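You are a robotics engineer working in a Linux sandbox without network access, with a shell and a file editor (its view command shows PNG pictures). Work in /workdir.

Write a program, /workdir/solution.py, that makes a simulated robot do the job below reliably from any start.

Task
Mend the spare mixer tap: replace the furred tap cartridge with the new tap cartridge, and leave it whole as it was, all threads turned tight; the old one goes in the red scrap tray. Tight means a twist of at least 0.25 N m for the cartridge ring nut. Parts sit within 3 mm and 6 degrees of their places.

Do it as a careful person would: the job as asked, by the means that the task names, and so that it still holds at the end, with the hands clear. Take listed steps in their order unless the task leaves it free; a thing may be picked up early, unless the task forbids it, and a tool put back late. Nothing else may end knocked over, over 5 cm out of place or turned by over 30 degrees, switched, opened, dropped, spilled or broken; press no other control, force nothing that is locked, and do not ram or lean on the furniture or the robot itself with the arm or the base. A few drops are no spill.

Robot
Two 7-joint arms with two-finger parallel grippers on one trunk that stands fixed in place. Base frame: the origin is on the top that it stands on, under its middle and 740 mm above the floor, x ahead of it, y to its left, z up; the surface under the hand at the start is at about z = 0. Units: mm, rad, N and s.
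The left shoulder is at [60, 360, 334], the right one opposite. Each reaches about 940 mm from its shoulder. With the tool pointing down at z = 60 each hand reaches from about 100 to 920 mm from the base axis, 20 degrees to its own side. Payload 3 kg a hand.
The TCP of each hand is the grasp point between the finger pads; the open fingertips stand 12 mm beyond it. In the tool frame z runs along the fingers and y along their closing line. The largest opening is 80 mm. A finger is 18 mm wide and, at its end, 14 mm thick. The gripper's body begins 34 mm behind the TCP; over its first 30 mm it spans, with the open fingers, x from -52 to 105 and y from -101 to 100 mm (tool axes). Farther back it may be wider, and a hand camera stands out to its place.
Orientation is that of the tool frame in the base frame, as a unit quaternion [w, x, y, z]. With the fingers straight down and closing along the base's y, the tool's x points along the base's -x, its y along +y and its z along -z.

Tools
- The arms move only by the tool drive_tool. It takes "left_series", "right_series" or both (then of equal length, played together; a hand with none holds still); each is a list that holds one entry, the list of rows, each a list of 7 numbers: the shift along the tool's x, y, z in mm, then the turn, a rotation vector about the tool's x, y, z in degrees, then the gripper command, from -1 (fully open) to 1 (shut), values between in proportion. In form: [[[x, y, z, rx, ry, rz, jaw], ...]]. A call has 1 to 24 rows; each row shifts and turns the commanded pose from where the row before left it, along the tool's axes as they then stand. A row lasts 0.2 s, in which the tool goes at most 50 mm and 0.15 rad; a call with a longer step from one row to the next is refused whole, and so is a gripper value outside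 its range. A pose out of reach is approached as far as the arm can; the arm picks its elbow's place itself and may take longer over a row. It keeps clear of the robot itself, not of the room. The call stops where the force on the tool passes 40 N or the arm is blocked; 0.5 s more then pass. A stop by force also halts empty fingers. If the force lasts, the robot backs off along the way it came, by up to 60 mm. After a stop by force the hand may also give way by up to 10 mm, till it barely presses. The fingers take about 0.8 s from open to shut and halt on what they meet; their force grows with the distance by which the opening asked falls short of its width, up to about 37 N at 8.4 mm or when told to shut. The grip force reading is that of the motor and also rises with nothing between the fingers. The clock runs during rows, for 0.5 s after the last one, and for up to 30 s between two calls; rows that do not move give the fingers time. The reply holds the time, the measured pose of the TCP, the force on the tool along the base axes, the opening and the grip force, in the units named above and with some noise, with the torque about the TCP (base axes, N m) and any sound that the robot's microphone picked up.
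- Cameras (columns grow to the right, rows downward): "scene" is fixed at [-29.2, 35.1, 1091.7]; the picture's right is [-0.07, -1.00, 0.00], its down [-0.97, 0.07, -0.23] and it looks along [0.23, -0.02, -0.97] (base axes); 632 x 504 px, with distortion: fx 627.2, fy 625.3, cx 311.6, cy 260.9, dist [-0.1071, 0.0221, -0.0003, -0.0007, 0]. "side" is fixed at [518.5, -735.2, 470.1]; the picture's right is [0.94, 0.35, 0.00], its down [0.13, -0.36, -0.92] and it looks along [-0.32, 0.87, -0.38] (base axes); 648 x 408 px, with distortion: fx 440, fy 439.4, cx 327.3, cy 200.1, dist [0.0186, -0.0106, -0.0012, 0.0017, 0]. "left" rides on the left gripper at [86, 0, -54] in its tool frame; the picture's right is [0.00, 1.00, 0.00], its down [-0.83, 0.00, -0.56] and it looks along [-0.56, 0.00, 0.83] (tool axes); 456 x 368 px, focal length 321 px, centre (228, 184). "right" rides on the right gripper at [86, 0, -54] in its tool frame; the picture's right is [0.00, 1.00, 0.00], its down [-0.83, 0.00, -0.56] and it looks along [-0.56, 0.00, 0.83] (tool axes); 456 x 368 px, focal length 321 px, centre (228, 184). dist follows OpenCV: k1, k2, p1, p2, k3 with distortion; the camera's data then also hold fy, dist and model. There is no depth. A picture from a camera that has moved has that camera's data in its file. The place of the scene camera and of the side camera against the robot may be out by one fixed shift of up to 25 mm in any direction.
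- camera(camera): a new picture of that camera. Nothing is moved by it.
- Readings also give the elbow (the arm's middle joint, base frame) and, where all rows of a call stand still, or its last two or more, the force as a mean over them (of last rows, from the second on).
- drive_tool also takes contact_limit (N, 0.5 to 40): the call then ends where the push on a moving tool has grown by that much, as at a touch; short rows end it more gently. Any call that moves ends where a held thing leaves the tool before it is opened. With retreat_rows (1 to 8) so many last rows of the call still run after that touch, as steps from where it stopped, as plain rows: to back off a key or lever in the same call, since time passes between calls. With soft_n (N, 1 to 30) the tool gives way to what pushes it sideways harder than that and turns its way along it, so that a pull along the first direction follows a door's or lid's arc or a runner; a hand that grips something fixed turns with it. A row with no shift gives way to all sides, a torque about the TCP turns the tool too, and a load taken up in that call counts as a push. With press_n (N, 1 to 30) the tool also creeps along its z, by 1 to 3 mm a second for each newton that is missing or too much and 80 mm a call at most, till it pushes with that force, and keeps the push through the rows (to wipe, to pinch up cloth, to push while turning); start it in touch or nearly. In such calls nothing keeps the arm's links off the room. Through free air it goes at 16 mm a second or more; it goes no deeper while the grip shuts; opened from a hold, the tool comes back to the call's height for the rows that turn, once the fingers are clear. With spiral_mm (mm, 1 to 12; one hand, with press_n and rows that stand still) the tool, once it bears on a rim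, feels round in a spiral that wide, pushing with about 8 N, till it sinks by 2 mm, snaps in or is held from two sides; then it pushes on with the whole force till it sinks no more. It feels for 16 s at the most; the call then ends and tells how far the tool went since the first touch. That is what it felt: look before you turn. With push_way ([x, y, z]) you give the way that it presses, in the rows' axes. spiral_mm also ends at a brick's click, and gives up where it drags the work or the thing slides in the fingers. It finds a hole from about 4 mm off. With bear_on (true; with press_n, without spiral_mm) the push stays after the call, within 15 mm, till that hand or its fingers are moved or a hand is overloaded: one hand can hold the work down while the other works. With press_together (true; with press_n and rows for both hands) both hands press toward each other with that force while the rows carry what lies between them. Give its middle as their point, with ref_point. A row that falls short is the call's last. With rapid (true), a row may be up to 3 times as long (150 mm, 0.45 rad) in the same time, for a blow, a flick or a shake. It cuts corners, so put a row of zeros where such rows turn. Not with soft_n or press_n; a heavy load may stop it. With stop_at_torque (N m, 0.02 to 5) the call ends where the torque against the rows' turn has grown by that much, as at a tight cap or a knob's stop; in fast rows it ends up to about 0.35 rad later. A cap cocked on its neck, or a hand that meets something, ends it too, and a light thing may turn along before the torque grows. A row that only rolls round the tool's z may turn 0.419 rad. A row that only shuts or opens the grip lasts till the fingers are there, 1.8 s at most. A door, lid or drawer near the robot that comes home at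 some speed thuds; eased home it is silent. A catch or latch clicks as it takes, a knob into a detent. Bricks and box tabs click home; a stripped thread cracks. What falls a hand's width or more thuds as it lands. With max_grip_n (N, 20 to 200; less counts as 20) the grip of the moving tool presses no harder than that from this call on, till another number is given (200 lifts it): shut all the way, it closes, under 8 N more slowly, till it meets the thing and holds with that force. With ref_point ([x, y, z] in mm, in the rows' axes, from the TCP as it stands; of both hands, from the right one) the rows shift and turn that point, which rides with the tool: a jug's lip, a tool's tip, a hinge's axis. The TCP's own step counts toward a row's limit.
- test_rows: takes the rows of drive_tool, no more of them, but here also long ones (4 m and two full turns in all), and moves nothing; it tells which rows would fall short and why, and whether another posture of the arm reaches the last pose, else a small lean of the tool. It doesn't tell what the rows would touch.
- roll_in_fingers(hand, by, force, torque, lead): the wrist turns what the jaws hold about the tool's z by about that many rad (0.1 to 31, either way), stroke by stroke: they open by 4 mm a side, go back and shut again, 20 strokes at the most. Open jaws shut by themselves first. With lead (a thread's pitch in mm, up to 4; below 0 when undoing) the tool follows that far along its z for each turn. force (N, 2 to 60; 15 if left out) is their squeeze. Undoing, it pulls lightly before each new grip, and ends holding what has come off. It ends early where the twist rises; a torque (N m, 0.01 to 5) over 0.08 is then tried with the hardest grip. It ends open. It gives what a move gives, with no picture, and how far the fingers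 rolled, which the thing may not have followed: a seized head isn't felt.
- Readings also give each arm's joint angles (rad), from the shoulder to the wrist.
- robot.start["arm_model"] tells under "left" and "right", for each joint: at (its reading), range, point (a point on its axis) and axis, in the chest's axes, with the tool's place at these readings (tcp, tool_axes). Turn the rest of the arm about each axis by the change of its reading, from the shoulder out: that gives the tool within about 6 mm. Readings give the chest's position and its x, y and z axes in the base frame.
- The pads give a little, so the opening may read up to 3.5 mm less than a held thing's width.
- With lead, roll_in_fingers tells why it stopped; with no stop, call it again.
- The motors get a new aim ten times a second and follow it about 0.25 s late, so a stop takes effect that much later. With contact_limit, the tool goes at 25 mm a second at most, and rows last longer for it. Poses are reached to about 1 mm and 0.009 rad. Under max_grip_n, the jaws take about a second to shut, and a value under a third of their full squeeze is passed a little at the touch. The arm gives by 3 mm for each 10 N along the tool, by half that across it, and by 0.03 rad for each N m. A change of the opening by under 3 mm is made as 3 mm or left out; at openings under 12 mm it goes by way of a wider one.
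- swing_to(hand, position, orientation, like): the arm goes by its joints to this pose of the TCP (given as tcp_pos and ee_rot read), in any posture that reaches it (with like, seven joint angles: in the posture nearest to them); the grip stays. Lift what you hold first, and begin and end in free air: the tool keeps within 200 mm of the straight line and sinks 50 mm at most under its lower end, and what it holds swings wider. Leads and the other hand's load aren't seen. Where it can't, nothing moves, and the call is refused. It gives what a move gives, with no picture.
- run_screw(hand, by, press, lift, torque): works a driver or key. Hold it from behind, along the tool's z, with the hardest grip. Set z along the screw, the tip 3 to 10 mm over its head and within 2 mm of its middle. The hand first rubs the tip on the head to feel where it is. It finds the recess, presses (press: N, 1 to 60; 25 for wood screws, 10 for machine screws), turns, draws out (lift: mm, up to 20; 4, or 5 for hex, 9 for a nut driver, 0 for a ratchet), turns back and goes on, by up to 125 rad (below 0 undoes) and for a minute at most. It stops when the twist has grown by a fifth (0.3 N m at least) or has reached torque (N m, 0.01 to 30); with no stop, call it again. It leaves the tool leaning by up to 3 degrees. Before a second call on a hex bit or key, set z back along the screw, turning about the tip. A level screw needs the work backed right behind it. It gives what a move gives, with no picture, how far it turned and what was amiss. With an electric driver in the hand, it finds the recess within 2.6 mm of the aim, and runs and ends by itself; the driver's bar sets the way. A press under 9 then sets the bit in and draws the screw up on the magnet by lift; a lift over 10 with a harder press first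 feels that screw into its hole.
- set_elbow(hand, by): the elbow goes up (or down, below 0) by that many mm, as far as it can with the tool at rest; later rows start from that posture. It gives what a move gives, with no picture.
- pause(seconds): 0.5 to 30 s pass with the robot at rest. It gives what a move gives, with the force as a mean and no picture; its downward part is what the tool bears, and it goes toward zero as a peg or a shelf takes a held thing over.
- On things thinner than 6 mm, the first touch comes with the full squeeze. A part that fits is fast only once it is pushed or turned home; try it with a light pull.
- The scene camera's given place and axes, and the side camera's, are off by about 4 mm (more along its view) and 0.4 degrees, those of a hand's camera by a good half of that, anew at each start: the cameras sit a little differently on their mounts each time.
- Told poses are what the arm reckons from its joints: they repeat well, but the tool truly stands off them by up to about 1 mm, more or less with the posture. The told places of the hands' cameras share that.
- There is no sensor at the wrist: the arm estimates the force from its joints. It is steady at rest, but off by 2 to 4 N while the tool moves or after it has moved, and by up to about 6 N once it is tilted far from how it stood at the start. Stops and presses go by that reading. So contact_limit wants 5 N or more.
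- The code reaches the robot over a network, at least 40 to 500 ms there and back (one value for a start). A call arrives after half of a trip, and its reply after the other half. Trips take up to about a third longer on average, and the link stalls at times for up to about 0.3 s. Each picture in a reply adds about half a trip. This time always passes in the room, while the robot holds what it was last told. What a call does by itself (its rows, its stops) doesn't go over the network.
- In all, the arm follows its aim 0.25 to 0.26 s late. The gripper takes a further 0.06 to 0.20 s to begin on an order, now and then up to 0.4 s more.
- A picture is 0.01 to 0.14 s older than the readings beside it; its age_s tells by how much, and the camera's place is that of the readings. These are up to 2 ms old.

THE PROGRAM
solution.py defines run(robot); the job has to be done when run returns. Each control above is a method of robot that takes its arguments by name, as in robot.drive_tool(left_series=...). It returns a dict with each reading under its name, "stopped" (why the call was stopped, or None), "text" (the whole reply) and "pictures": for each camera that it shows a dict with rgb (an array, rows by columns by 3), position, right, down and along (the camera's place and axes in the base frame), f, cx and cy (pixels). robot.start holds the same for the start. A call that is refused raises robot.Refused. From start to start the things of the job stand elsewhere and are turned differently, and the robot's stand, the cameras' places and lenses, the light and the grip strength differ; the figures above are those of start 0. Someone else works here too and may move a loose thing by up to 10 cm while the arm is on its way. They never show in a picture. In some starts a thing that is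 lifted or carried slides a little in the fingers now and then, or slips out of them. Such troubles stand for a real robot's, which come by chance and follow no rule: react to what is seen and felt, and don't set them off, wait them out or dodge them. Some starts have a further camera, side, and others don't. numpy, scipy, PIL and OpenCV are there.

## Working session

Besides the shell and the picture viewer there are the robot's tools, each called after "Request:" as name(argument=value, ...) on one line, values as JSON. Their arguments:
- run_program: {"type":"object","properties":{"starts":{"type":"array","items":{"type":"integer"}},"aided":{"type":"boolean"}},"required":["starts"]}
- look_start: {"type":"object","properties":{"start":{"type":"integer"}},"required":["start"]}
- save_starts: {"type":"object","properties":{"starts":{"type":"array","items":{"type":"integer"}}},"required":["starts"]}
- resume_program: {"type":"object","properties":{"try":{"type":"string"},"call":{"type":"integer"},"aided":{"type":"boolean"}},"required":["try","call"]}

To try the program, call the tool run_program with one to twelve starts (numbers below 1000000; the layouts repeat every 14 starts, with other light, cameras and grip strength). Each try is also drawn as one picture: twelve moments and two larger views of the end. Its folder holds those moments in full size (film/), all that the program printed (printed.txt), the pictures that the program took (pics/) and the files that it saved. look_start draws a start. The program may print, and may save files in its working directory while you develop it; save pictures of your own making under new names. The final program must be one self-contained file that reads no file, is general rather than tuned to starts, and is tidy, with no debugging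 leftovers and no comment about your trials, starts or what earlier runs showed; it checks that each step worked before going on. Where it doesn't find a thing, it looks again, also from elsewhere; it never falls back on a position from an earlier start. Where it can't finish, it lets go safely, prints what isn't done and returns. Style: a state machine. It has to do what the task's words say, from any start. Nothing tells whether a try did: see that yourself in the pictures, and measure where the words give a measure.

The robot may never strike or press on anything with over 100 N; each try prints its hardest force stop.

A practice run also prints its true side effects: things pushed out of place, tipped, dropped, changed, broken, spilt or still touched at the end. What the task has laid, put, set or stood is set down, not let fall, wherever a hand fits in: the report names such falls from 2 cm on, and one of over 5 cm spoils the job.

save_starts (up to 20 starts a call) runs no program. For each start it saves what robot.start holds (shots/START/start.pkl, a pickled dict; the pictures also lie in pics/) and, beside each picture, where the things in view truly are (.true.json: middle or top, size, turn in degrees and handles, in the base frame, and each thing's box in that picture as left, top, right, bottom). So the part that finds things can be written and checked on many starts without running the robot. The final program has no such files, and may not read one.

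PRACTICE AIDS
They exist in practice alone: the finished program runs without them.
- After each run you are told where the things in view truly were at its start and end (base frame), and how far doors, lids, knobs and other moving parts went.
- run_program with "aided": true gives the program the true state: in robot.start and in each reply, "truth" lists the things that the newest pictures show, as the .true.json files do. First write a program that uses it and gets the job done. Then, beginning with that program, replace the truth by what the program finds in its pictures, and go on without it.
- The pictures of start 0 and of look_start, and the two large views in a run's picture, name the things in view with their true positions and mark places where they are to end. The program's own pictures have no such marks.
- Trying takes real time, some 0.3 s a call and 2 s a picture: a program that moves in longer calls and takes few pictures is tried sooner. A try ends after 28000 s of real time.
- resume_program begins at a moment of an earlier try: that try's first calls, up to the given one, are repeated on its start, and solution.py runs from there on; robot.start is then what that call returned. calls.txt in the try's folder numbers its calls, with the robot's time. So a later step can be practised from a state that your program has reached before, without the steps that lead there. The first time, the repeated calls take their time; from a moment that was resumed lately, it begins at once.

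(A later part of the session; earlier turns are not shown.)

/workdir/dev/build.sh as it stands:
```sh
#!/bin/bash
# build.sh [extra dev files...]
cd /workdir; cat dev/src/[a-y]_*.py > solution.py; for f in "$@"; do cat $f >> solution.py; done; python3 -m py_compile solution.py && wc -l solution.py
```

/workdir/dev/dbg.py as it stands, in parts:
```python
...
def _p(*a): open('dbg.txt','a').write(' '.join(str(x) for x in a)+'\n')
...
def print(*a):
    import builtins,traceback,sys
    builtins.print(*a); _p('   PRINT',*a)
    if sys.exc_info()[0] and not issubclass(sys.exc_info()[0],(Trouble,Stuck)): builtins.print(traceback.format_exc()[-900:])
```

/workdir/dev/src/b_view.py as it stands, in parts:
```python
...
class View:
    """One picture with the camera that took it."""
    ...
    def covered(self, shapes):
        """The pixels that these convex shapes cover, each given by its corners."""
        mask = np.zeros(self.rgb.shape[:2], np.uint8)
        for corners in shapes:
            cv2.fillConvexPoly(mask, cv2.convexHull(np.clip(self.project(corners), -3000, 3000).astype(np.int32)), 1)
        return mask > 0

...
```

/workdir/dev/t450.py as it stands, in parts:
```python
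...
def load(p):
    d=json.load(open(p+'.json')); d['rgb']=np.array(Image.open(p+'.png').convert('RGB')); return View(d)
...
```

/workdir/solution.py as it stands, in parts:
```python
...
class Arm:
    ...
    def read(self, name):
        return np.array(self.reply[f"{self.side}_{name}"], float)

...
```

```bash
cd /workdir; for r in 139 140; do sed -n '60,175p' runs/${r}_start471/calls.txt | awk '{printf "%s:%s:%.1f ",$1,substr($4,1,3),$2-p; p=$2}'; echo; echo; done; sed -n '/UNSCREW/,/PARK/p' runs/140_start471/dbg.txt | cut -c1-130
```

```text
60:dri:104.2 61:dri:1.7 62:cam:0.2 63:dri:4.2 64:dri:1.7 65:dri:1.7 66:dri:1.1 67:dri:1.5 68:cam:0.2 69:dri:1.4 70:tes:0.2 71:dri:2.2 72:dri:1.1 73:dri:3.7 74:dri:1.1 75:dri:2.4 76:dri:3.1 77:dri:1.0 78:dri:1.7 79:dri:1.0 80:dri:1.4 81:dri:1.3 82:dri:1.6 83:dri:2.1 84:dri:1.3 85:set:1.3 86:tes:0.2 87:dri:3.8 88:dri:3.7 89:dri:1.1 90:dri:2.5 91:dri:3.1 92:dri:0.9 93:dri:1.3 94:dri:1.3 95:dri:1.9 96:dri:2.6 97:dri:3.1 98:dri:0.9 99:dri:1.3 100:dri:1.3 101:dri:1.9 102:dri:1.2 103:dri:2.2 104:dri:3.1 105:dri:1.0 106:dri:1.3 107:dri:1.5 108:dri:2.0 109:dri:2.3 110:dri:3.1 111:dri:0.9 112:dri:1.3 113:dri:1.3 114:dri:1.9 115:dri:1.1 116:dri:2.3 117:dri:3.1 118:dri:0.9 119:dri:1.4 120:dri:1.3 121:dri:1.9 122:dri:2.6 123:dri:3.1 124:dri:0.9 125:dri:1.4 126:dri:1.3 127:dri:1.9 128:dri:2.3 129:dri:3.1 130:dri:1.6 131:dri:0.9 132:dri:1.3 133:dri:1.3 134:dri:1.9 135:dri:1.1 136:dri:2.4 137:dri:3.1 138:dri:1.6 139:dri:0.9 140:dri:1.3 141:dri:1.3 142:dri:1.9 143:dri:2.6 144:dri:3.1 145:dri:1.5 146:dri:3.7 147:cam:0.2 148:set:3.2 149:tes:0.2 150:dri:4.1 151:dri:1.8 152:dri:1.1 153:cam:0.2 154:dri:4.0 155:dri:1.3 156:dri:2.1 157:dri:1.1 158:dri:1.5 159:cam:0.2 160:dri:1.4 161:tes:0.2 162:dri:2.4 163:dri:1.1 164:cam:0.2 165:dri:4.1 166:dri:2.5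 167:dri:3.7 168:cam:0.2 169:tes:0.7 170:dri:2.3 171:dri:1.3 172:dri:1.1 173:cam:0.2 174:dri:1.2 175:cam:0.1 

60:dri:101.1 61:dri:1.7 62:cam:0.2 63:dri:4.2 64:dri:1.8 65:dri:1.7 66:dri:1.0 67:dri:1.5 68:cam:0.3 69:dri:1.4 70:tes:0.2 71:dri:2.2 72:dri:1.1 73:dri:3.7 74:dri:1.1 75:dri:1.1 76:dri:2.5 77:dri:2.9 78:dri:0.9 79:dri:1.3 80:dri:1.3 81:dri:1.9 82:dri:1.1 83:dri:2.6 84:dri:3.0 85:dri:0.9 86:dri:1.3 87:dri:1.7 88:dri:1.9 89:dri:2.3 90:dri:2.9 91:dri:0.9 92:dri:2.1 93:dri:1.3 94:dri:2.0 95:dri:2.6 96:dri:2.9 97:dri:0.9 98:dri:1.3 99:dri:1.8 100:dri:2.0 101:dri:1.0 102:dri:2.7 103:dri:2.9 104:dri:0.9 105:dri:1.3 106:dri:1.3 107:dri:1.9 108:dri:2.4 109:dri:2.9 110:dri:0.9 111:dri:1.3 112:dri:1.3 113:dri:1.9 114:dri:2.5 115:dri:2.9 116:dri:0.9 117:dri:1.3 118:dri:1.6 119:dri:1.9 120:dri:2.5 121:dri:2.9 122:dri:1.5 123:dri:0.9 124:dri:1.4 125:dri:1.3 126:dri:1.9 127:dri:2.3 128:dri:2.9 129:dri:1.5 130:dri:0.9 131:dri:1.3 132:dri:1.3 133:dri:2.1 134:dri:1.0 135:dri:2.6 136:dri:2.9 137:dri:1.4 138:dri:3.8 139:cam:0.3 140:set:3.2 141:tes:0.2 142:dri:4.2 143:dri:1.6 144:dri:1.2 145:cam:0.2 146:dri:3.9 147:dri:1.3 148:dri:1.8 149:dri:1.1 150:dri:1.4 151:cam:0.2 152:dri:1.5 153:tes:0.2 154:dri:2.0 155:dri:1.2 156:cam:0.2 157:dri:4.1 158:dri:1.1 159:dri:1.1 160:dri:2.5 161:dri:3.9 162:cam:0.2 163:tes:0.7 164:dri:2.4 165:dri:1.3 166:cam:0.1 167:dri:1.2 168:cam:0.2 169:dri:4.0 170:dri:1.3 171:dri:1.9 172:dri:1.1 173:dri:1.3 174:cam:0.3 175:dri:3.6 

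68 t113 UNSCREW ring nut right
  69 drive r t115 [391.4  51.2 104.3] 0.1 -0.1 F[1.1 0.4 0.1] Mz-0.21 o74.2 g0 q3 0.2  
  71 drive r t117 [261.2 140.7 160.9] 53.2 0.4 F[ 1.1 -0.2 -0.4] Mz-0.04 o74.2 g0 q3 0.4  
  72 drive r t118 [260.3 141.  162.8] 53.1 -0.3 F[ 2.3 -1.   0.5] Mz-0.25 o74.2 g0 q3 0.5  
  73 drive r t122 [259.9 140.8  97.7] 53.1 -0.3 F[ 1.3 -0.1  0.8] Mz-0.32 o74.2 g0 q3 0.4  
  74 drive r t123 [261.4 140.5  97.9] 53.1 -0.3 F[1.8 0.  1. ] Mz-0.27 o74.2 g0 q3 0.4  
  75 drive r t124 [259.7 140.7  96.5] 53.1 0.3 F[ 0.8  0.9 -0.3] Mz-0.13 o74.2 g0 q3 0.4  
  76 drive r t127 [260.  141.2  96.3] 53.1 0.4 F[ 1.3 -0.3  0. ] Mz-0.26 o48.9 g40 q3 0.4  
  77 drive r t130 [258.5 140.4  96.9] 173.5 -0.1 F[-2.6 -6.2  2.8] Mz-0.17 o48.9 g39 q3 0.8  
  78 drive r t131 [258.5 140.4  96.9] 173.3 -0.1 F[ 3.4 -1.7  0.3] Mz-0.15 o48.9 g40 q3 0.8  
  79 drive r t132 [258.5 140.4  96.9] 173.3 -0.2 F[ 4.  -0.9  0.7] Mz-0.21 o49.1 g22 q3 0.8  
  80 drive r t133 [257.7 140.6  97. ] 173.3 -0.2 F[ 2.3 -0.1  0.5] Mz-0.11 o66.2 g0 q3 0.8  
  81 drive r t135 [258.4 140.6  97.3] 52.9 0.4 F[ 1.4 -0.6 -0.4] Mz-0.2 o66.2 g0 q3 0.4  
  82 drive r t136 [259.7 140.6  97.1] 53.5 -0.0 F[ 2.6  0.1 -0.9] Mz-0.18 o66.2 g0 q3 0.4  
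  83 drive r t139 [259.9 140.5  97.1] 53.5 -0.0 F[ 2.9  0.3 -1. ] Mz-0.19 o49.4 g40 q3 0.4  
  84 drive r t142 [259.4 140.4  97.7] 173.6 -0.1 F[-3.7 -3.3 -0.2] Mz-0.26 o49.4 g40 q3 0.8  
  85 drive r t143 [259.5 140.4  97.7] 173.6 -0.1 F[-4.3 -5.   1. ] Mz-0.24 o49.4 g40 q3 0.8  
  86 drive r t144 [259.5 140.4  97.7] 174.0 -0.1 F[-3.4 -2.8  0.2] Mz-0.24 o49.6 g22 q3 0.8  
  87 drive r t146 [259.5 140.4  97.7] 174.3 -0.1 F[ 1.6 -0.7  0.1] Mz-0.2 o65.7 g0 q3 0.8  
  88 drive r t148 [260.1 139.9  98.1] 53.1 -0.1 F[ 0.5 -0.6 -0.3] Mz-0.05 o65.7 g0 q3 0.4  
  89 drive r t150 [259.7 140.2  97.8] 53.4 -0.1 F[ 0.6  0.1 -0.1] Mz0.06 o49.0 g40 q3 0.4  
  90 drive r t153 [259.4 140.6  98.3] 173.5 -0.1 F[ 2.5 -1.7  0.7] Mz-0.23 o49.0 g40 q3 0.8  
  91 drive r t154 [259.4 140.6  98.3] 173.3 -0.1 F[ 2.5 -2.7  1.5] Mz-0.19 o49.0 g41 q3 0.8  
  92 drive r t156 [259.4 140.6  98.3] 173.3 -0.1 F[ 2.3 -1.1  0.2] Mz-0.2 o49.1 g22 q3 0.8  
  93 drive r t157 [259.4 140.6  98.3] 173.3 -0.1 F[ 2.5 -0.9 -0.6] Mz-0.2 o66.2 g0 q3 0.8  
  94 drive r t159 [259.3 140.8  97.9] 52.9 0.2 F[ 1.4 -0.7  0.5] Mz-0.17 o66.2 g0 q3 0.4  
  95 drive r t162 [259.7 140.8  98.2] 53.7 0.1 F[ 1.4 -0.5 -0.6] Mz-0.05 o49.0 g40 q3 0.4  
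  96 drive r t165 [259.1 140.6  98.8] 173.7 -0.1 F[ 1.  -2.7  2.1] Mz-0.09 o49.0 g40 q3 0.8  
  97 drive r t166 [259.1 140.6  98.8] 173.5 0.0 F[ 1.2 -1.4  1.4] Mz-0.08 o49.0 g39 q3 0.8  
  98 drive r t167 [259.1 140.6  98.8] 173.5 -0.1 F[ 0.6 -5.8  3.8] Mz-0.09 o49.1 g22 q3 0.8  
  99 drive r t169 [259.1 140.6  98.7] 173.5 0.0 F[ 1.5 -0.6 -0. ] Mz-0.15 o66.2 g0 q3 0.8  
  100 drive r t171 [260.  141.3  97.9] 53.1 -0.2 F[ 0.8 -1.2  0.4] Mz-0.09 o66.2 g0 q3 0.4  
  101 drive r t172 [259.6 140.   99.2] 53.4 -0.2 F[ 0.9 -0.7 -0.7] Mz-0.2 o66.2 g0 q3 0.4  
  102 drive r t174 [259.4 140.1  99.1] 53.4 -0.2 F[1.2 0.4 0.8] Mz-0.11 o49.3 g40 q3 0.4  
  103 drive r t177 [259.7 140.3  99.7] 173.5 -0.3 F[1.9 1.  0.4] Mz-0.17 o49.1 g40 q3 0.8  
  104 drive r t178 [259.7 140.3  99.7] 173.5 -0.3 F[1.7 0.1 0.5] Mz-0.11 o49.1 g38 q3 0.8  
  105 drive r t179 [259.7 140.3  99.7] 173.5 -0.3 F[1.4 0.2 0.6] Mz-0.14 o49.4 g21 q3 0.8  
  106 drive r t181 [259.7 140.3  99.6] 173.5 -0.3 F[ 1.8 -0.1 -0.1] Mz-0.19 o66.4 g0 q3 0.8  
  107 drive r t183 [259.6 140.3  99.8] 53.2 -0.1 F[ 1.6 -0.4 -0.7] Mz-0.15 o66.4 g0 q3 0.4  
  108 drive r t185 [259.6 140.3  99.8] 53.7 0.0 F[ 1.9 -0.4  0.1] Mz-0.15 o48.9 g40 q3 0.4  
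  109 drive r t188 [259.7 140.3 100.4] 173.5 0.0 F[ 1.3 -1.3  0.6] Mz-0.04 o48.9 g40 q3 0.8  
  110 drive r t189 [259.7 140.3 100.4] 173.3 0.0 F[ 1.3 -1.   0.6] Mz-0.04 o48.9 g40 q3 0.8  
  111 drive r t190 [259.7 140.3 100.4] 173.3 0.0 F[ 1.2 -1.   0.6] Mz-0.08 o49.0 g21 q3 0.8  
  112 drive r t191 [259.7 140.3 100.3] 173.3 0.0 F[ 1.  -0.6 -0.1] Mz-0.11 o66.1 g0 q3 0.8  
  113 drive r t193 [259.7 139.9  99.9] 53.1 0.1 F[ 1.6 -1.7  0.1] Mz-0.21 o66.1 g0 q3 0.4  
  114 drive r t196 [259.4 140.2  99.8] 53.4 0.1 F[ 1.7 -2.5  0.9] Mz-0.23 o49.0 g40 q3 0.4  
  115 drive r t199 [259.9 140.4 100.4] 173.6 -0.3 F[ 1.2  0.9 -1.7] Mz-0.25 o49.0 g40 q3 0.8  
  116 drive r t200 [259.8 140.5 100.4] 173.6 -0.5 F[ 1.4 -2.2 -0.7] Mz-0.23 o49.0 g39 q3 0.7  
  117 drive r t201 [259.8 140.4 100.4] 173.6 -0.5 F[ 1.5  0.2 -1.2] Mz-0.27 o49.1 g21 q3 0.7  
  118 drive r t202 [259.8 140.4 100.3] 173.6 -0.5 F[ 1.4  0.5 -1.4] Mz-0.28 o66.2 g0 q3 0.7  
  119 drive r t204 [259.5 140.6 100.2] 53.1 0.0 F[ 0.7 -0.8 -0.9] Mz-0.11 o66.2 g0 q3 0.4  
  120 drive r t207 [259.7 140.5 100. ] 53.4 -0.0 F[ 0.6 -0.7 -0.1] Mz-0.12 o49.4 g40 q3 0.4  
  121 drive r t210 [259.5 140.5 100.6] 173.6 0.0 F[ 2.1 -2.1 -0.5] Mz-0.15 o49.3 g40 q3 0.8  
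  122 drive r t211 [259.5 140.5 100.6] 173.5 0.0 F[  3.4   2.2 -11.1] Mz-0.15 o49.3 g40 q3 0.8  
  123 drive r t212 [259.5 140.5 100.6] 173.5 0.0 F[ 2.  -1.8 -0.5] Mz-0.16 o49.3 g39 q3 0.8  
  124 drive r t214 [259.5 140.5 100.6] 173.5 0.0 F[ 1.9 -2.  -0.5] Mz-0.18 o49.6 g22 q3 0.8  
  125 drive r t215 [259.5 140.5 100.6] 173.5 0.0 F[ 1.9 -1.9 -0.6] Mz-0.18 o65.7 g0 q3 0.8  
  126 drive r t217 [259.5 140.4 100.5] 53.2 0.1 F[ 1.5 -0.8  0.3] Mz-0.19 o65.7 g0 q3 0.4  
  127 drive r t219 [259.7 140.5 100.5] 53.7 0.1 F[ 0.9 -0.8 -0.1] Mz-0.12 o49.0 g40 q3 0.4  
  128 drive r t222 [259.4 140.5 101.1] 173.8 0.1 F[ 1.9 -1.1 -0.3] Mz-0.12 o49.0 g40 q3 0.8  
  129 drive r t224 [259.4 140.5 101.2] 173.7 0.1 F[  3.2   3.  -11. ] Mz-0.13 o49.0 g40 q3 0.8  
  130 drive r t224 [259.4 140.5 101.1] 173.7 0.1 F[ 1.8 -1.  -0.5] Mz-0.13 o49.0 g41 q3 0.8  
  131 drive r t226 [259.4 140.5 101.1] 173.6 -0.3 F[ 2.2 -1.2  0. ] Mz-0.27 o49.1 g22 q3 0.8  
  132 drive r t227 [259.4 140.5 101.1] 173.6 -0.3 F[ 1.1 -1.4  0.2] Mz-0.19 o66.2 g0 q3 0.8  
  133 drive r t229 [259.4 140.1 100.6] 53.2 -0.2 F[ 1.  -0.8  0.3] Mz-0.23 o66.2 g0 q3 0.4  
  134 drive r t230 [259.2 140.1 101.9] 53.4 0.3 F[ 2.4 -0.2 -0.3] Mz-0.21 o66.2 g0 q3 0.4  
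  135 drive r t233 [259.4 139.9 101.8] 53.4 0.3 F[ 2.2  0.1 -0.5] Mz-0.28 o48.9 g40 q3 0.4  
  136 drive r t236 [259.3 140.2 102.1] 173.5 -0.4 F[ 0.5  0.7 -1.2] Mz-0.17 o48.9 g39 q3 0.8  
  137 drive r t237 [259.4 140.4 106. ] 173.3 -0.4 F[ 0.3 -1.  -1.9] Mz-0.28 o48.9 g38 q3 0.8  
  138 drive r t241 [259.4 139.8 160.7] 173.3 -0.4 F[ 1.3 -0.1 -1.5] Mz-0.18 o48.9 g39 q3 0.9  
  139 pic right ['lift', 'unscrew'] 
    139 see_held  [-0.2 -1.1 14. ] up -0.4 share 0.10
139 t241 PARK ring nut right
```

```bash
cd /workdir; cat > dev/exp_head.py <<'E'

# ---- dev only: a dark head hides the near part of the table from the scene camera
_vi=View.__init__
def _hid(s,picture):
    _vi(s,picture)
    if s.origin[2]>800:
        lo,hi=[(-900,60),(-60,900),(-330,400)][int(abs(s.origin[0])*10+abs(s.origin[1])*10)%3]
        pts=np.array([(x,y,0) for x in (-500,-200,100,330) for y in np.linspace(lo,hi,9)],float)
        s.rgb=s.rgb.copy(); s.rgb[s.covered([pts])]=(22,24,36)
        if not globals().get('_said'): globals()['_said']=1; _p('HEAD',lo,hi); cv2.imwrite('hidden.png',s.rgb[...,::-1])
View.__init__=_hid
E
dev/build.sh dev/log.py dev/dbg.py dev/exp_head.py; python3 - <<'E'
import json
for n in range(200,230):
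    p=json.load(open(f'/workdir/shots/{n}/pics/000_scene.json'))['position']; print((n,n%14,int(abs(p[0])*10+abs(p[1])*10)%3),end=' ')
E
```

```text
2172 solution.py
(200, 4, 0) (201, 5, 0) (202, 6, 0) (203, 7, 2) (204, 8, 1) (205, 9, 1) (206, 10, 0) (207, 11, 0) (208, 12, 0) (209, 13, 0) (210, 0, 2) (211, 1, 2) (212, 2, 1) (213, 3, 1) (214, 4, 2) (215, 5, 2) (216, 6, 0) (217, 7, 2) (218, 8, 1) (219, 9, 2) (220, 10, 2) (221, 11, 1) (222, 12, 0) (223, 13, 2) (224, 0, 2) (225, 1, 0) (226, 2, 0) (227, 3, 1) (228, 4, 0) (229, 5, 1) 
```

Request:
run_program(starts=[200,204,207,209,210,211,212,219,221,229])

```text
start 200: the program ran to its end; ended at 729 s after 454 calls; force stops 0; side effects: none; picture: runs/142_start200/film.png
truly, at the start (base frame, mm): new tap cartridge middle [216.0, 175.0, 34.0], turned -125.0 degrees; cartridge ring nut middle [210.0, 290.0, 96.0], turned 180.0 degrees; mixer lever middle [210.0, 324.0, 129.0], turned 180.0 degrees; scrap dish top [205.0, -210.0, 4.0], turned -90.0 degrees; leaflet middle [576.0, 159.0, 133.0], turned -79.0 degrees; hobby tool box lid middle [634.0, 640.0, 167.0], turned to -0.0 degrees (shut 0.0, open 105.0); hobby tool box middle [635.0, 640.0, 62.0], turned -90.0 degrees; third socket switch middle [758.0, -255.0, 287.0], turned to -7.0 degrees (shut -7.0, open 7.0); fourth socket switch middle [758.0, -285.0, 287.0], turned to 7.0 degrees (shut -7.0, open 7.0)
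truly, at the end (base frame, mm): new tap cartridge middle [210.0, 290.0, 95.0], turned -99.0 degrees; cartridge ring nut middle [210.0, 290.0, 96.0], turned -129.0 degrees; mixer lever middle [211.0, 324.0, 129.0], turned 179.0 degrees; furred tap cartridge middle [196.0, -220.0, 38.0], turned 108.0 degrees; scrap dish top [205.0, -210.0, 4.0], turned -90.0 degrees; fourth socket switch middle [758.0, -285.0, 287.0], turned to 7.0 degrees (shut -7.0, open 7.0); third socket switch middle [758.0, -255.0, 287.0], turned to -7.0 degrees (shut -7.0, open 7.0)
truly, parts that move: hobby tool box lid turns from 0 (shut) to 105 (open) degrees: -0 at the start, -0 to -0 on the way, -0 at the end; third socket switch turns from -7 (shut) to 7 (open) degrees: -7 at the start, -7 to -7 on the way, -7 at the end; fourth socket switch turns from -7 (shut) to 7 (open) degrees: 7 at the start, 7 to 7 on the way, 7 at the end
fetch: the part has slipped
Looking for the new cartridge.
The tap has its new cartridge, and the old one is in the scrap tray.

start 204: the program ran to its end; ended at 831 s after 498 calls; force stops 1, the hardest at 50 N; side effects: none; picture: runs/142_start204/film.png
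truly, at the start (base frame, mm): new tap cartridge middle [138.0, 120.0, 34.0], turned 155.0 degrees; cartridge ring nut middle [260.0, 240.0, 96.0], turned -180.0 degrees; mixer lever middle [260.0, 274.0, 129.0], turned -180.0 degrees; scrap dish top [255.0, -260.0, 4.0], turned -90.0 degrees; leaflet middle [560.0, 53.0, 133.0], turned -83.0 degrees; hobby tool box lid middle [684.0, 590.0, 167.0], turned to -0.0 degrees (shut 0.0, open 105.0)
truly, at the end (base frame, mm): new tap cartridge middle [260.0, 240.0, 95.0], turned 166.0 degrees; cartridge ring nut middle [260.0, 240.0, 96.0], turned 116.0 degrees; mixer lever middle [261.0, 274.0, 129.0], turned 179.0 degrees; furred tap cartridge middle [245.0, -267.0, 38.0], turned 140.0 degrees; scrap dish top [255.0, -260.0, 4.0], turned -90.0 degrees; fourth socket switch middle [809.0, -335.0, 287.0], turned to 7.0 degrees (shut -7.0, open 7.0); third socket switch middle [809.0, -305.0, 287.0], turned to -7.0 degrees (shut -7.0, open 7.0)
truly, parts that move: hobby tool box lid turns from 0 (shut) to 105 (open) degrees: -0 at the start, -0 to -0 on the way, -0 at the end; fourth socket switch turns from -7 (shut) to 7 (open) degrees: 7 at the start, 7 to 7 on the way, 7 at the end; third socket switch turns from -7 (shut) to 7 (open) degrees: -7 at the start, -7 to -7 on the way, -7 at the end
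park: the right arm was stopped: stopped in row 2 (right hand): the force on the tool passed its limit at 50 N (the readings are from after the stop); the commanded pose is now the measured one
Looking for the new cartridge.
mount: the part has slipped
Looking for the new cartridge.
Looking for the new cartridge.
park: the new cartridge has touched something on its way down
Looking for the lever.
The tap has its new cartridge, and the old one is in the scrap tray.

start 207: the program ran to its end; ended at 894 s after 493 calls; force stops 1, the hardest at 42 N; side effects: none; picture: runs/142_start207/film.png
truly, at the start (base frame, mm): new tap cartridge middle [280.0, 215.0, 34.0], turned -126.0 degrees; cartridge ring nut middle [354.0, 339.0, 96.0], turned 135.0 degrees; mixer lever middle [377.0, 363.0, 129.0], turned 135.0 degrees; scrap dish top [158.0, 157.0, 4.0], turned -112.0 degrees; leaflet middle [417.0, 32.0, 133.0], turned -151.0 degrees
truly, at the end (base frame, mm): new tap cartridge middle [353.0, 339.0, 95.0], turned -42.0 degrees; cartridge ring nut middle [354.0, 339.0, 96.0], turned -19.0 degrees; mixer lever middle [377.0, 363.0, 129.0], turned 135.0 degrees; furred tap cartridge middle [158.0, 157.0, 38.0], turned -38.0 degrees; scrap dish top [158.0, 157.0, 4.0], turned -112.0 degrees; third socket switch middle [356.0, -434.0, 287.0], turned to -7.0 degrees (shut -7.0, open 7.0); fourth socket switch middle [335.0, -455.0, 287.0], turned to 7.0 degrees (shut -7.0, open 7.0); leaflet middle [417.0, 32.0, 133.0], turned -151.0 degrees
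truly, parts that move: third socket switch turns from -7 (shut) to 7 (open) degrees: -7 at the start, -7 to -7 on the way, -7 at the end; fourth socket switch turns from -7 (shut) to 7 (open) degrees: 7 at the start, 7 to 7 on the way, 7 at the end; hobby tool box lid turns from 0 (shut) to 105 (open) degrees: -0 at the start, -0 to -0 on the way, -0 at the end
Neither hand can get at what looks like the new cartridge.
Looking for the new cartridge.
mount: the left arm was stopped: stopped in row 3 (left hand): the force on the tool passed its limit at 42 N (the readings are from after the stop); the commanded pose is now the measured one
The tap has its new cartridge, and the old one is in the scrap tray.

start 209: the program ran to its end; ended at 605 s after 379 calls; force stops 0; side effects: none; picture: runs/142_start209/film.png
truly, at the start (base frame, mm): new tap cartridge middle [131.0, 57.0, 34.0], turned -92.0 degrees; cartridge ring nut middle [210.0, 240.0, 96.0], turned 180.0 degrees; mixer lever middle [210.0, 274.0, 129.0], turned 180.0 degrees; scrap dish top [205.0, -260.0, 4.0], turned -90.0 degrees; leaflet middle [552.0, 52.0, 133.0], turned -94.0 degrees; hobby tool box lid middle [634.0, 590.0, 167.0], turned to -0.0 degrees (shut 0.0, open 105.0); hobby tool box middle [635.0, 590.0, 62.0], turned -90.0 degrees
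truly, at the end (base frame, mm): new tap cartridge middle [210.0, 240.0, 95.0], turned -136.0 degrees; cartridge ring nut middle [210.0, 240.0, 96.0], turned -135.0 degrees; mixer lever middle [210.0, 274.0, 129.0], turned -180.0 degrees; furred tap cartridge middle [185.0, -274.0, 38.0], turned 120.0 degrees; scrap dish top [205.0, -260.0, 4.0], turned -90.0 degrees; fourth socket switch middle [758.0, -335.0, 287.0], turned to 7.0 degrees (shut -7.0, open 7.0)
truly, parts that move: hobby tool box lid turns from 0 (shut) to 105 (open) degrees: -0 at the start, -0 to -0 on the way, -0 at the end; fourth socket switch turns from -7 (shut) to 7 (open) degrees: 7 at the start, 7 to 7 on the way, 7 at the end; third socket switch turns from -7 (shut) to 7 (open) degrees: -7 at the start, -7 to -7 on the way, -7 at the end
Looking for the new cartridge.
The tap has its new cartridge, and the old one is in the scrap tray.

start 210: the program ran to its end; ended at 985 s after 537 calls; force stops 0; side effects: none; picture: runs/142_start210/film.png
truly, at the start (base frame, mm): new tap cartridge middle [171.0, -5.0, 34.0], turned -99.0 degrees; cartridge ring nut middle [260.0, 240.0, 96.0], turned 180.0 degrees; mixer lever middle [260.0, 274.0, 129.0], turned 180.0 degrees; scrap dish top [255.0, -260.0, 4.0], turned -90.0 degrees; leaflet middle [572.0, 45.0, 133.0], turned -94.0 degrees; hobby tool box lid middle [684.0, 590.0, 167.0], turned to -0.0 degrees (shut 0.0, open 105.0); hobby tool box middle [685.0, 590.0, 62.0], turned -90.0 degrees
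truly, at the end (base frame, mm): new tap cartridge middle [260.0, 240.0, 95.0], turned 142.0 degrees; cartridge ring nut middle [260.0, 240.0, 96.0], turned 17.0 degrees; mixer lever middle [260.0, 274.0, 129.0], turned -179.0 degrees; furred tap cartridge middle [239.0, -260.0, 38.0], turned 151.0 degrees; scrap dish top [255.0, -260.0, 4.0], turned -90.0 degrees; fourth socket switch middle [808.0, -335.0, 287.0], turned to 7.0 degrees (shut -7.0, open 7.0); third socket switch middle [808.0, -305.0, 287.0], turned to -7.0 degrees (shut -7.0, open 7.0)
truly, parts that move: hobby tool box lid turns from 0 (shut) to 105 (open) degrees: -0 at the start, -0 to -0 on the way, -0 at the end; fourth socket switch turns from -7 (shut) to 7 (open) degrees: 7 at the start, 7 to 7 on the way, 7 at the end; third socket switch turns from -7 (shut) to 7 (open) degrees: -7 at the start, -7 to -7 on the way, -7 at the end
Looking for the new cartridge.
Looking for the ring nut.
The tap has its new cartridge, and the old one is in the scrap tray.

start 211: the program ran to its end; ended at 964 s after 580 calls; force stops 0; side effects: none; picture: runs/142_start211/film.png
truly, at the start (base frame, mm): new tap cartridge middle [250.0, 476.0, 34.0], turned -90.0 degrees; cartridge ring nut middle [354.0, 339.0, 96.0], turned 135.0 degrees; mixer lever middle [377.0, 363.0, 129.0], turned 135.0 degrees; scrap dish top [162.0, 190.0, 4.0], turned 37.0 degrees; leaflet middle [380.0, 26.0, 133.0], turned -134.0 degrees
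truly, at the end (base frame, mm): new tap cartridge middle [353.0, 340.0, 95.0], turned 122.0 degrees; cartridge ring nut middle [354.0, 339.0, 96.0], turned -100.0 degrees; mixer lever middle [378.0, 363.0, 129.0], turned 134.0 degrees; furred tap cartridge middle [163.0, 192.0, 21.0], turned -179.0 degrees; scrap dish top [162.0, 190.0, 4.0], turned 37.0 degrees; third socket switch middle [356.0, -434.0, 287.0], turned to -7.0 degrees (shut -7.0, open 7.0); fourth socket switch middle [335.0, -455.0, 287.0], turned to 7.0 degrees (shut -7.0, open 7.0); leaflet middle [380.0, 26.0, 133.0], turned -134.0 degrees
truly, parts that move: third socket switch turns from -7 (shut) to 7 (open) degrees: -7 at the start, -7 to -7 on the way, -7 at the end; fourth socket switch turns from -7 (shut) to 7 (open) degrees: 7 at the start, 7 to 7 on the way, 7 at the end; hobby tool box lid turns from 0 (shut) to 105 (open) degrees: -0 at the start, -0 to -0 on the way, -0 at the end
scrap: the part has slipped
Looking for the old cartridge.
Looking for the old cartridge.
Looking for the new cartridge.
park: the part has slipped
Looking for the new cartridge.
Looking for the new cartridge.
park: the part has slipped
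Looking for the new cartridge.
Looking for the new cartridge.
fetch: the part has slipped
Looking for the lever.
The tap has its new cartridge, and the old one is in the scrap tray.

start 212: the program ran to its end; ended at 751 s after 483 calls; force stops 0; side effects: none; picture: runs/142_start212/film.png
truly, at the start (base frame, mm): new tap cartridge middle [336.0, 303.0, 34.0], turned -82.0 degrees; cartridge ring nut middle [210.0, 290.0, 96.0], turned 180.0 degrees; mixer lever middle [210.0, 324.0, 129.0], turned 180.0 degrees; scrap dish top [205.0, -210.0, 4.0], turned -90.0 degrees; leaflet middle [547.0, 103.0, 133.0], turned -82.0 degrees; hobby tool box lid middle [634.0, 640.0, 167.0], turned to -0.0 degrees (shut 0.0, open 105.0); hobby tool box middle [635.0, 640.0, 62.0], turned -90.0 degrees
truly, at the end (base frame, mm): new tap cartridge middle [210.0, 290.0, 95.0], turned -157.0 degrees; cartridge ring nut middle [210.0, 290.0, 96.0], turned -142.0 degrees; mixer lever middle [210.0, 324.0, 129.0], turned -179.0 degrees; furred tap cartridge middle [187.0, -230.0, 38.0], turned 131.0 degrees; scrap dish top [205.0, -210.0, 4.0], turned -90.0 degrees; fourth socket switch middle [758.0, -285.0, 287.0], turned to 7.0 degrees (shut -7.0, open 7.0); third socket switch middle [758.0, -255.0, 287.0], turned to -7.0 degrees (shut -7.0, open 7.0)
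truly, parts that move: hobby tool box lid turns from 0 (shut) to 105 (open) degrees: -0 at the start, -0 to -0 on the way, -0 at the end; fourth socket switch turns from -7 (shut) to 7 (open) degrees: 7 at the start, 7 to 7 on the way, 7 at the end; third socket switch turns from -7 (shut) to 7 (open) degrees: -7 at the start, -7 to -7 on the way, -7 at the end
Looking for the new cartridge.
The tap has its new cartridge, and the old one is in the scrap tray.

start 219: the program ran to its end; ended at 679 s after 387 calls; force stops 0; side effects: none; picture: runs/142_start219/film.png
truly, at the start (base frame, mm): new tap cartridge middle [385.0, 228.0, 34.0], turned -133.0 degrees; cartridge ring nut middle [260.0, 140.0, 96.0], turned -180.0 degrees; mixer lever middle [260.0, 174.0, 129.0], turned -180.0 degrees; scrap dish top [185.0, -42.0, 4.0], turned -96.0 degrees; leaflet middle [619.0, 42.0, 133.0], turned -107.0 degrees; hobby tool box lid middle [684.0, 490.0, 167.0], turned to -0.0 degrees (shut 0.0, open 105.0)
truly, at the end (base frame, mm): new tap cartridge middle [260.0, 140.0, 95.0], turned 97.0 degrees; cartridge ring nut middle [260.0, 140.0, 97.0], turned -56.0 degrees; mixer lever middle [259.0, 174.0, 129.0], turned -179.0 degrees; furred tap cartridge middle [189.0, -33.0, 38.0], turned 143.0 degrees; scrap dish top [185.0, -42.0, 4.0], turned -96.0 degrees; fourth socket switch middle [809.0, -435.0, 287.0], turned to 7.0 degrees (shut -7.0, open 7.0); third socket switch middle [809.0, -405.0, 287.0], turned to -7.0 degrees (shut -7.0, open 7.0)
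truly, parts that move: hobby tool box lid turns from 0 (shut) to 105 (open) degrees: -0 at the start, -0 to -0 on the way, -0 at the end; fourth socket switch turns from -7 (shut) to 7 (open) degrees: 7 at the start, 7 to 7 on the way, 7 at the end; third socket switch turns from -7 (shut) to 7 (open) degrees: -7 at the start, -7 to -7 on the way, -7 at the end
Looking for the lever.
Looking for the new cartridge.
The tap has its new cartridge, and the old one is in the scrap tray.

start 221: the program ran to its end; ended at 692 s after 433 calls; force stops 1, the hardest at 40 N; side effects: none; picture: runs/142_start221/film.png
truly, at the start (base frame, mm): new tap cartridge middle [280.0, 215.0, 34.0], turned -126.0 degrees; cartridge ring nut middle [354.0, 339.0, 96.0], turned 135.0 degrees; mixer lever middle [377.0, 363.0, 129.0], turned 135.0 degrees; scrap dish top [158.0, 157.0, 4.0], turned -112.0 degrees; leaflet middle [417.0, 32.0, 133.0], turned -151.0 degrees
truly, at the end (base frame, mm): new tap cartridge middle [354.0, 340.0, 95.0], turned -154.0 degrees; cartridge ring nut middle [354.0, 339.0, 97.0], turned -103.0 degrees; mixer lever middle [377.0, 364.0, 129.0], turned 136.0 degrees; furred tap cartridge middle [156.0, 168.0, 38.0], turned 74.0 degrees; scrap dish top [158.0, 157.0, 4.0], turned -112.0 degrees; third socket switch middle [356.0, -434.0, 287.0], turned to -7.0 degrees (shut -7.0, open 7.0); fourth socket switch middle [335.0, -455.0, 287.0], turned to 7.0 degrees (shut -7.0, open 7.0); leaflet middle [417.0, 32.0, 133.0], turned -151.0 degrees
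truly, parts that move: third socket switch turns from -7 (shut) to 7 (open) degrees: -7 at the start, -7 to -7 on the way, -7 at the end; fourth socket switch turns from -7 (shut) to 7 (open) degrees: 7 at the start, 7 to 7 on the way, 7 at the end; hobby tool box lid turns from 0 (shut) to 105 (open) degrees: -0 at the start, -0 to -0 on the way, -0 at the end
Looking for the new cartridge.
The tap has its new cartridge, and the old one is in the scrap tray.

start 229: the program ran to its end; ended at 789 s after 388 calls; force stops 0; side effects: none; picture: runs/142_start229/film.png
truly, at the start (base frame, mm): new tap cartridge middle [128.0, 31.0, 34.0], turned 96.0 degrees; cartridge ring nut middle [260.0, 240.0, 96.0], turned 180.0 degrees; mixer lever middle [260.0, 274.0, 129.0], turned 180.0 degrees; scrap dish top [255.0, -260.0, 4.0], turned -90.0 degrees; leaflet middle [632.0, 127.0, 133.0], turned -105.0 degrees; hobby tool box lid middle [684.0, 590.0, 167.0], turned to -0.0 degrees (shut 0.0, open 105.0); hobby tool box middle [685.0, 590.0, 62.0], turned -90.0 degrees
truly, at the end (base frame, mm): new tap cartridge middle [260.0, 240.0, 95.0], turned -8.0 degrees; cartridge ring nut middle [260.0, 240.0, 96.0], turned -54.0 degrees; mixer lever middle [259.0, 274.0, 129.0], turned -178.0 degrees; furred tap cartridge middle [250.0, -266.0, 38.0], turned 129.0 degrees; scrap dish top [255.0, -260.0, 4.0], turned -90.0 degrees; fourth socket switch middle [808.0, -335.0, 287.0], turned to 7.0 degrees (shut -7.0, open 7.0)
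truly, parts that move: hobby tool box lid turns from 0 (shut) to 105 (open) degrees: -0 at the start, -0 to -0 on the way, -0 at the end; fourth socket switch turns from -7 (shut) to 7 (open) degrees: 7 at the start, 7 to 7 on the way, 7 at the end
Looking for the new cartridge.
The tap has its new cartridge, and the old one is in the scrap tray.
```

```bash
cd /workdir && cat dev/build.sh && dev/build.sh && wc -l solution.py && grep -nE "pickle|open\(|truth|dbg" solution.py | head; awk 'length>120' solution.py | wc -l; python3 -c "import ast;ast.parse(open('solution.py').read());print('ok')"; diff dev/final_139.py solution.py
```

```text
#!/bin/bash
# build.sh [extra dev files...]
cd /workdir; cat dev/src/[a-y]_*.py > solution.py; for f in "$@"; do cat $f >> solution.py; done; python3 -m py_compile solution.py && wc -l solution.py
2072 solution.py
2072 solution.py
0
ok
183a184,189
>     def blocked(self):
>         """The pixels of wide dark patches, such as the robot's own head makes when it is in the way."""
>         dark = ((self.rgb.mean(axis=2) < 75) & ~self.table & ~self.red).astype(np.uint8)
>         return cv2.morphologyEx(cv2.morphologyEx(dark, cv2.MORPH_CLOSE, disc(9)), cv2.MORPH_OPEN, disc(45))
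> 
>     @cached_property
657a664
>         self.blind = False      # whether something is mapped only because no view shows the table there
673c680,682
<         seen = np.any([shows_table(view) for view in overhead], axis=0)
---
>         bare = np.any([shows_table(view) for view in close], axis=0)
>         blocked = overhead[0].from_above(overhead[0].blocked, GRID) > 0.5
>         seen = np.any([shows_table(view) for view in overhead] + [bare & blocked], axis=0)
679d687
<         bare = np.any([shows_table(view) for view in close], axis=0)
681a690
>         self.blind = (large & blocked & around(np.zeros(2), 450)).sum() * CELL ** 2 > 100 ** 2
1108c1117
<     LOOK_ROUND = auto()     # look for the tap and the tray with the hands' cameras
---
>     LOOK_ROUND = auto()     # look with the hands' cameras for what does not show from above
1184c1193
<         return State.MEASURE_TAP if self.tap and self.tray else State.LOOK_ROUND
---
>         return State.MEASURE_TAP if self.tap and self.tray and not self.room.blind else State.LOOK_ROUND
1190,1192c1199,1203
<             if self.tap and self.tray:
<                 return State.MEASURE_TAP
<         raise Stuck("the tap or the scrap tray is nowhere to be seen")
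---
>             if self.tap and self.tray and not self.room.blind:
>                 break
>         if not (self.tap and self.tray):
>             raise Stuck("the tap or the scrap tray is nowhere to be seen")
>         return State.MEASURE_TAP
```

```bash
cd /workdir && cp solution.py dev/final_143.py && cp -r dev/src dev/src_v143 && md5sum solution.py
```

```text
8e3d157c5d60e85c2b30315a65e40a81  solution.py
```

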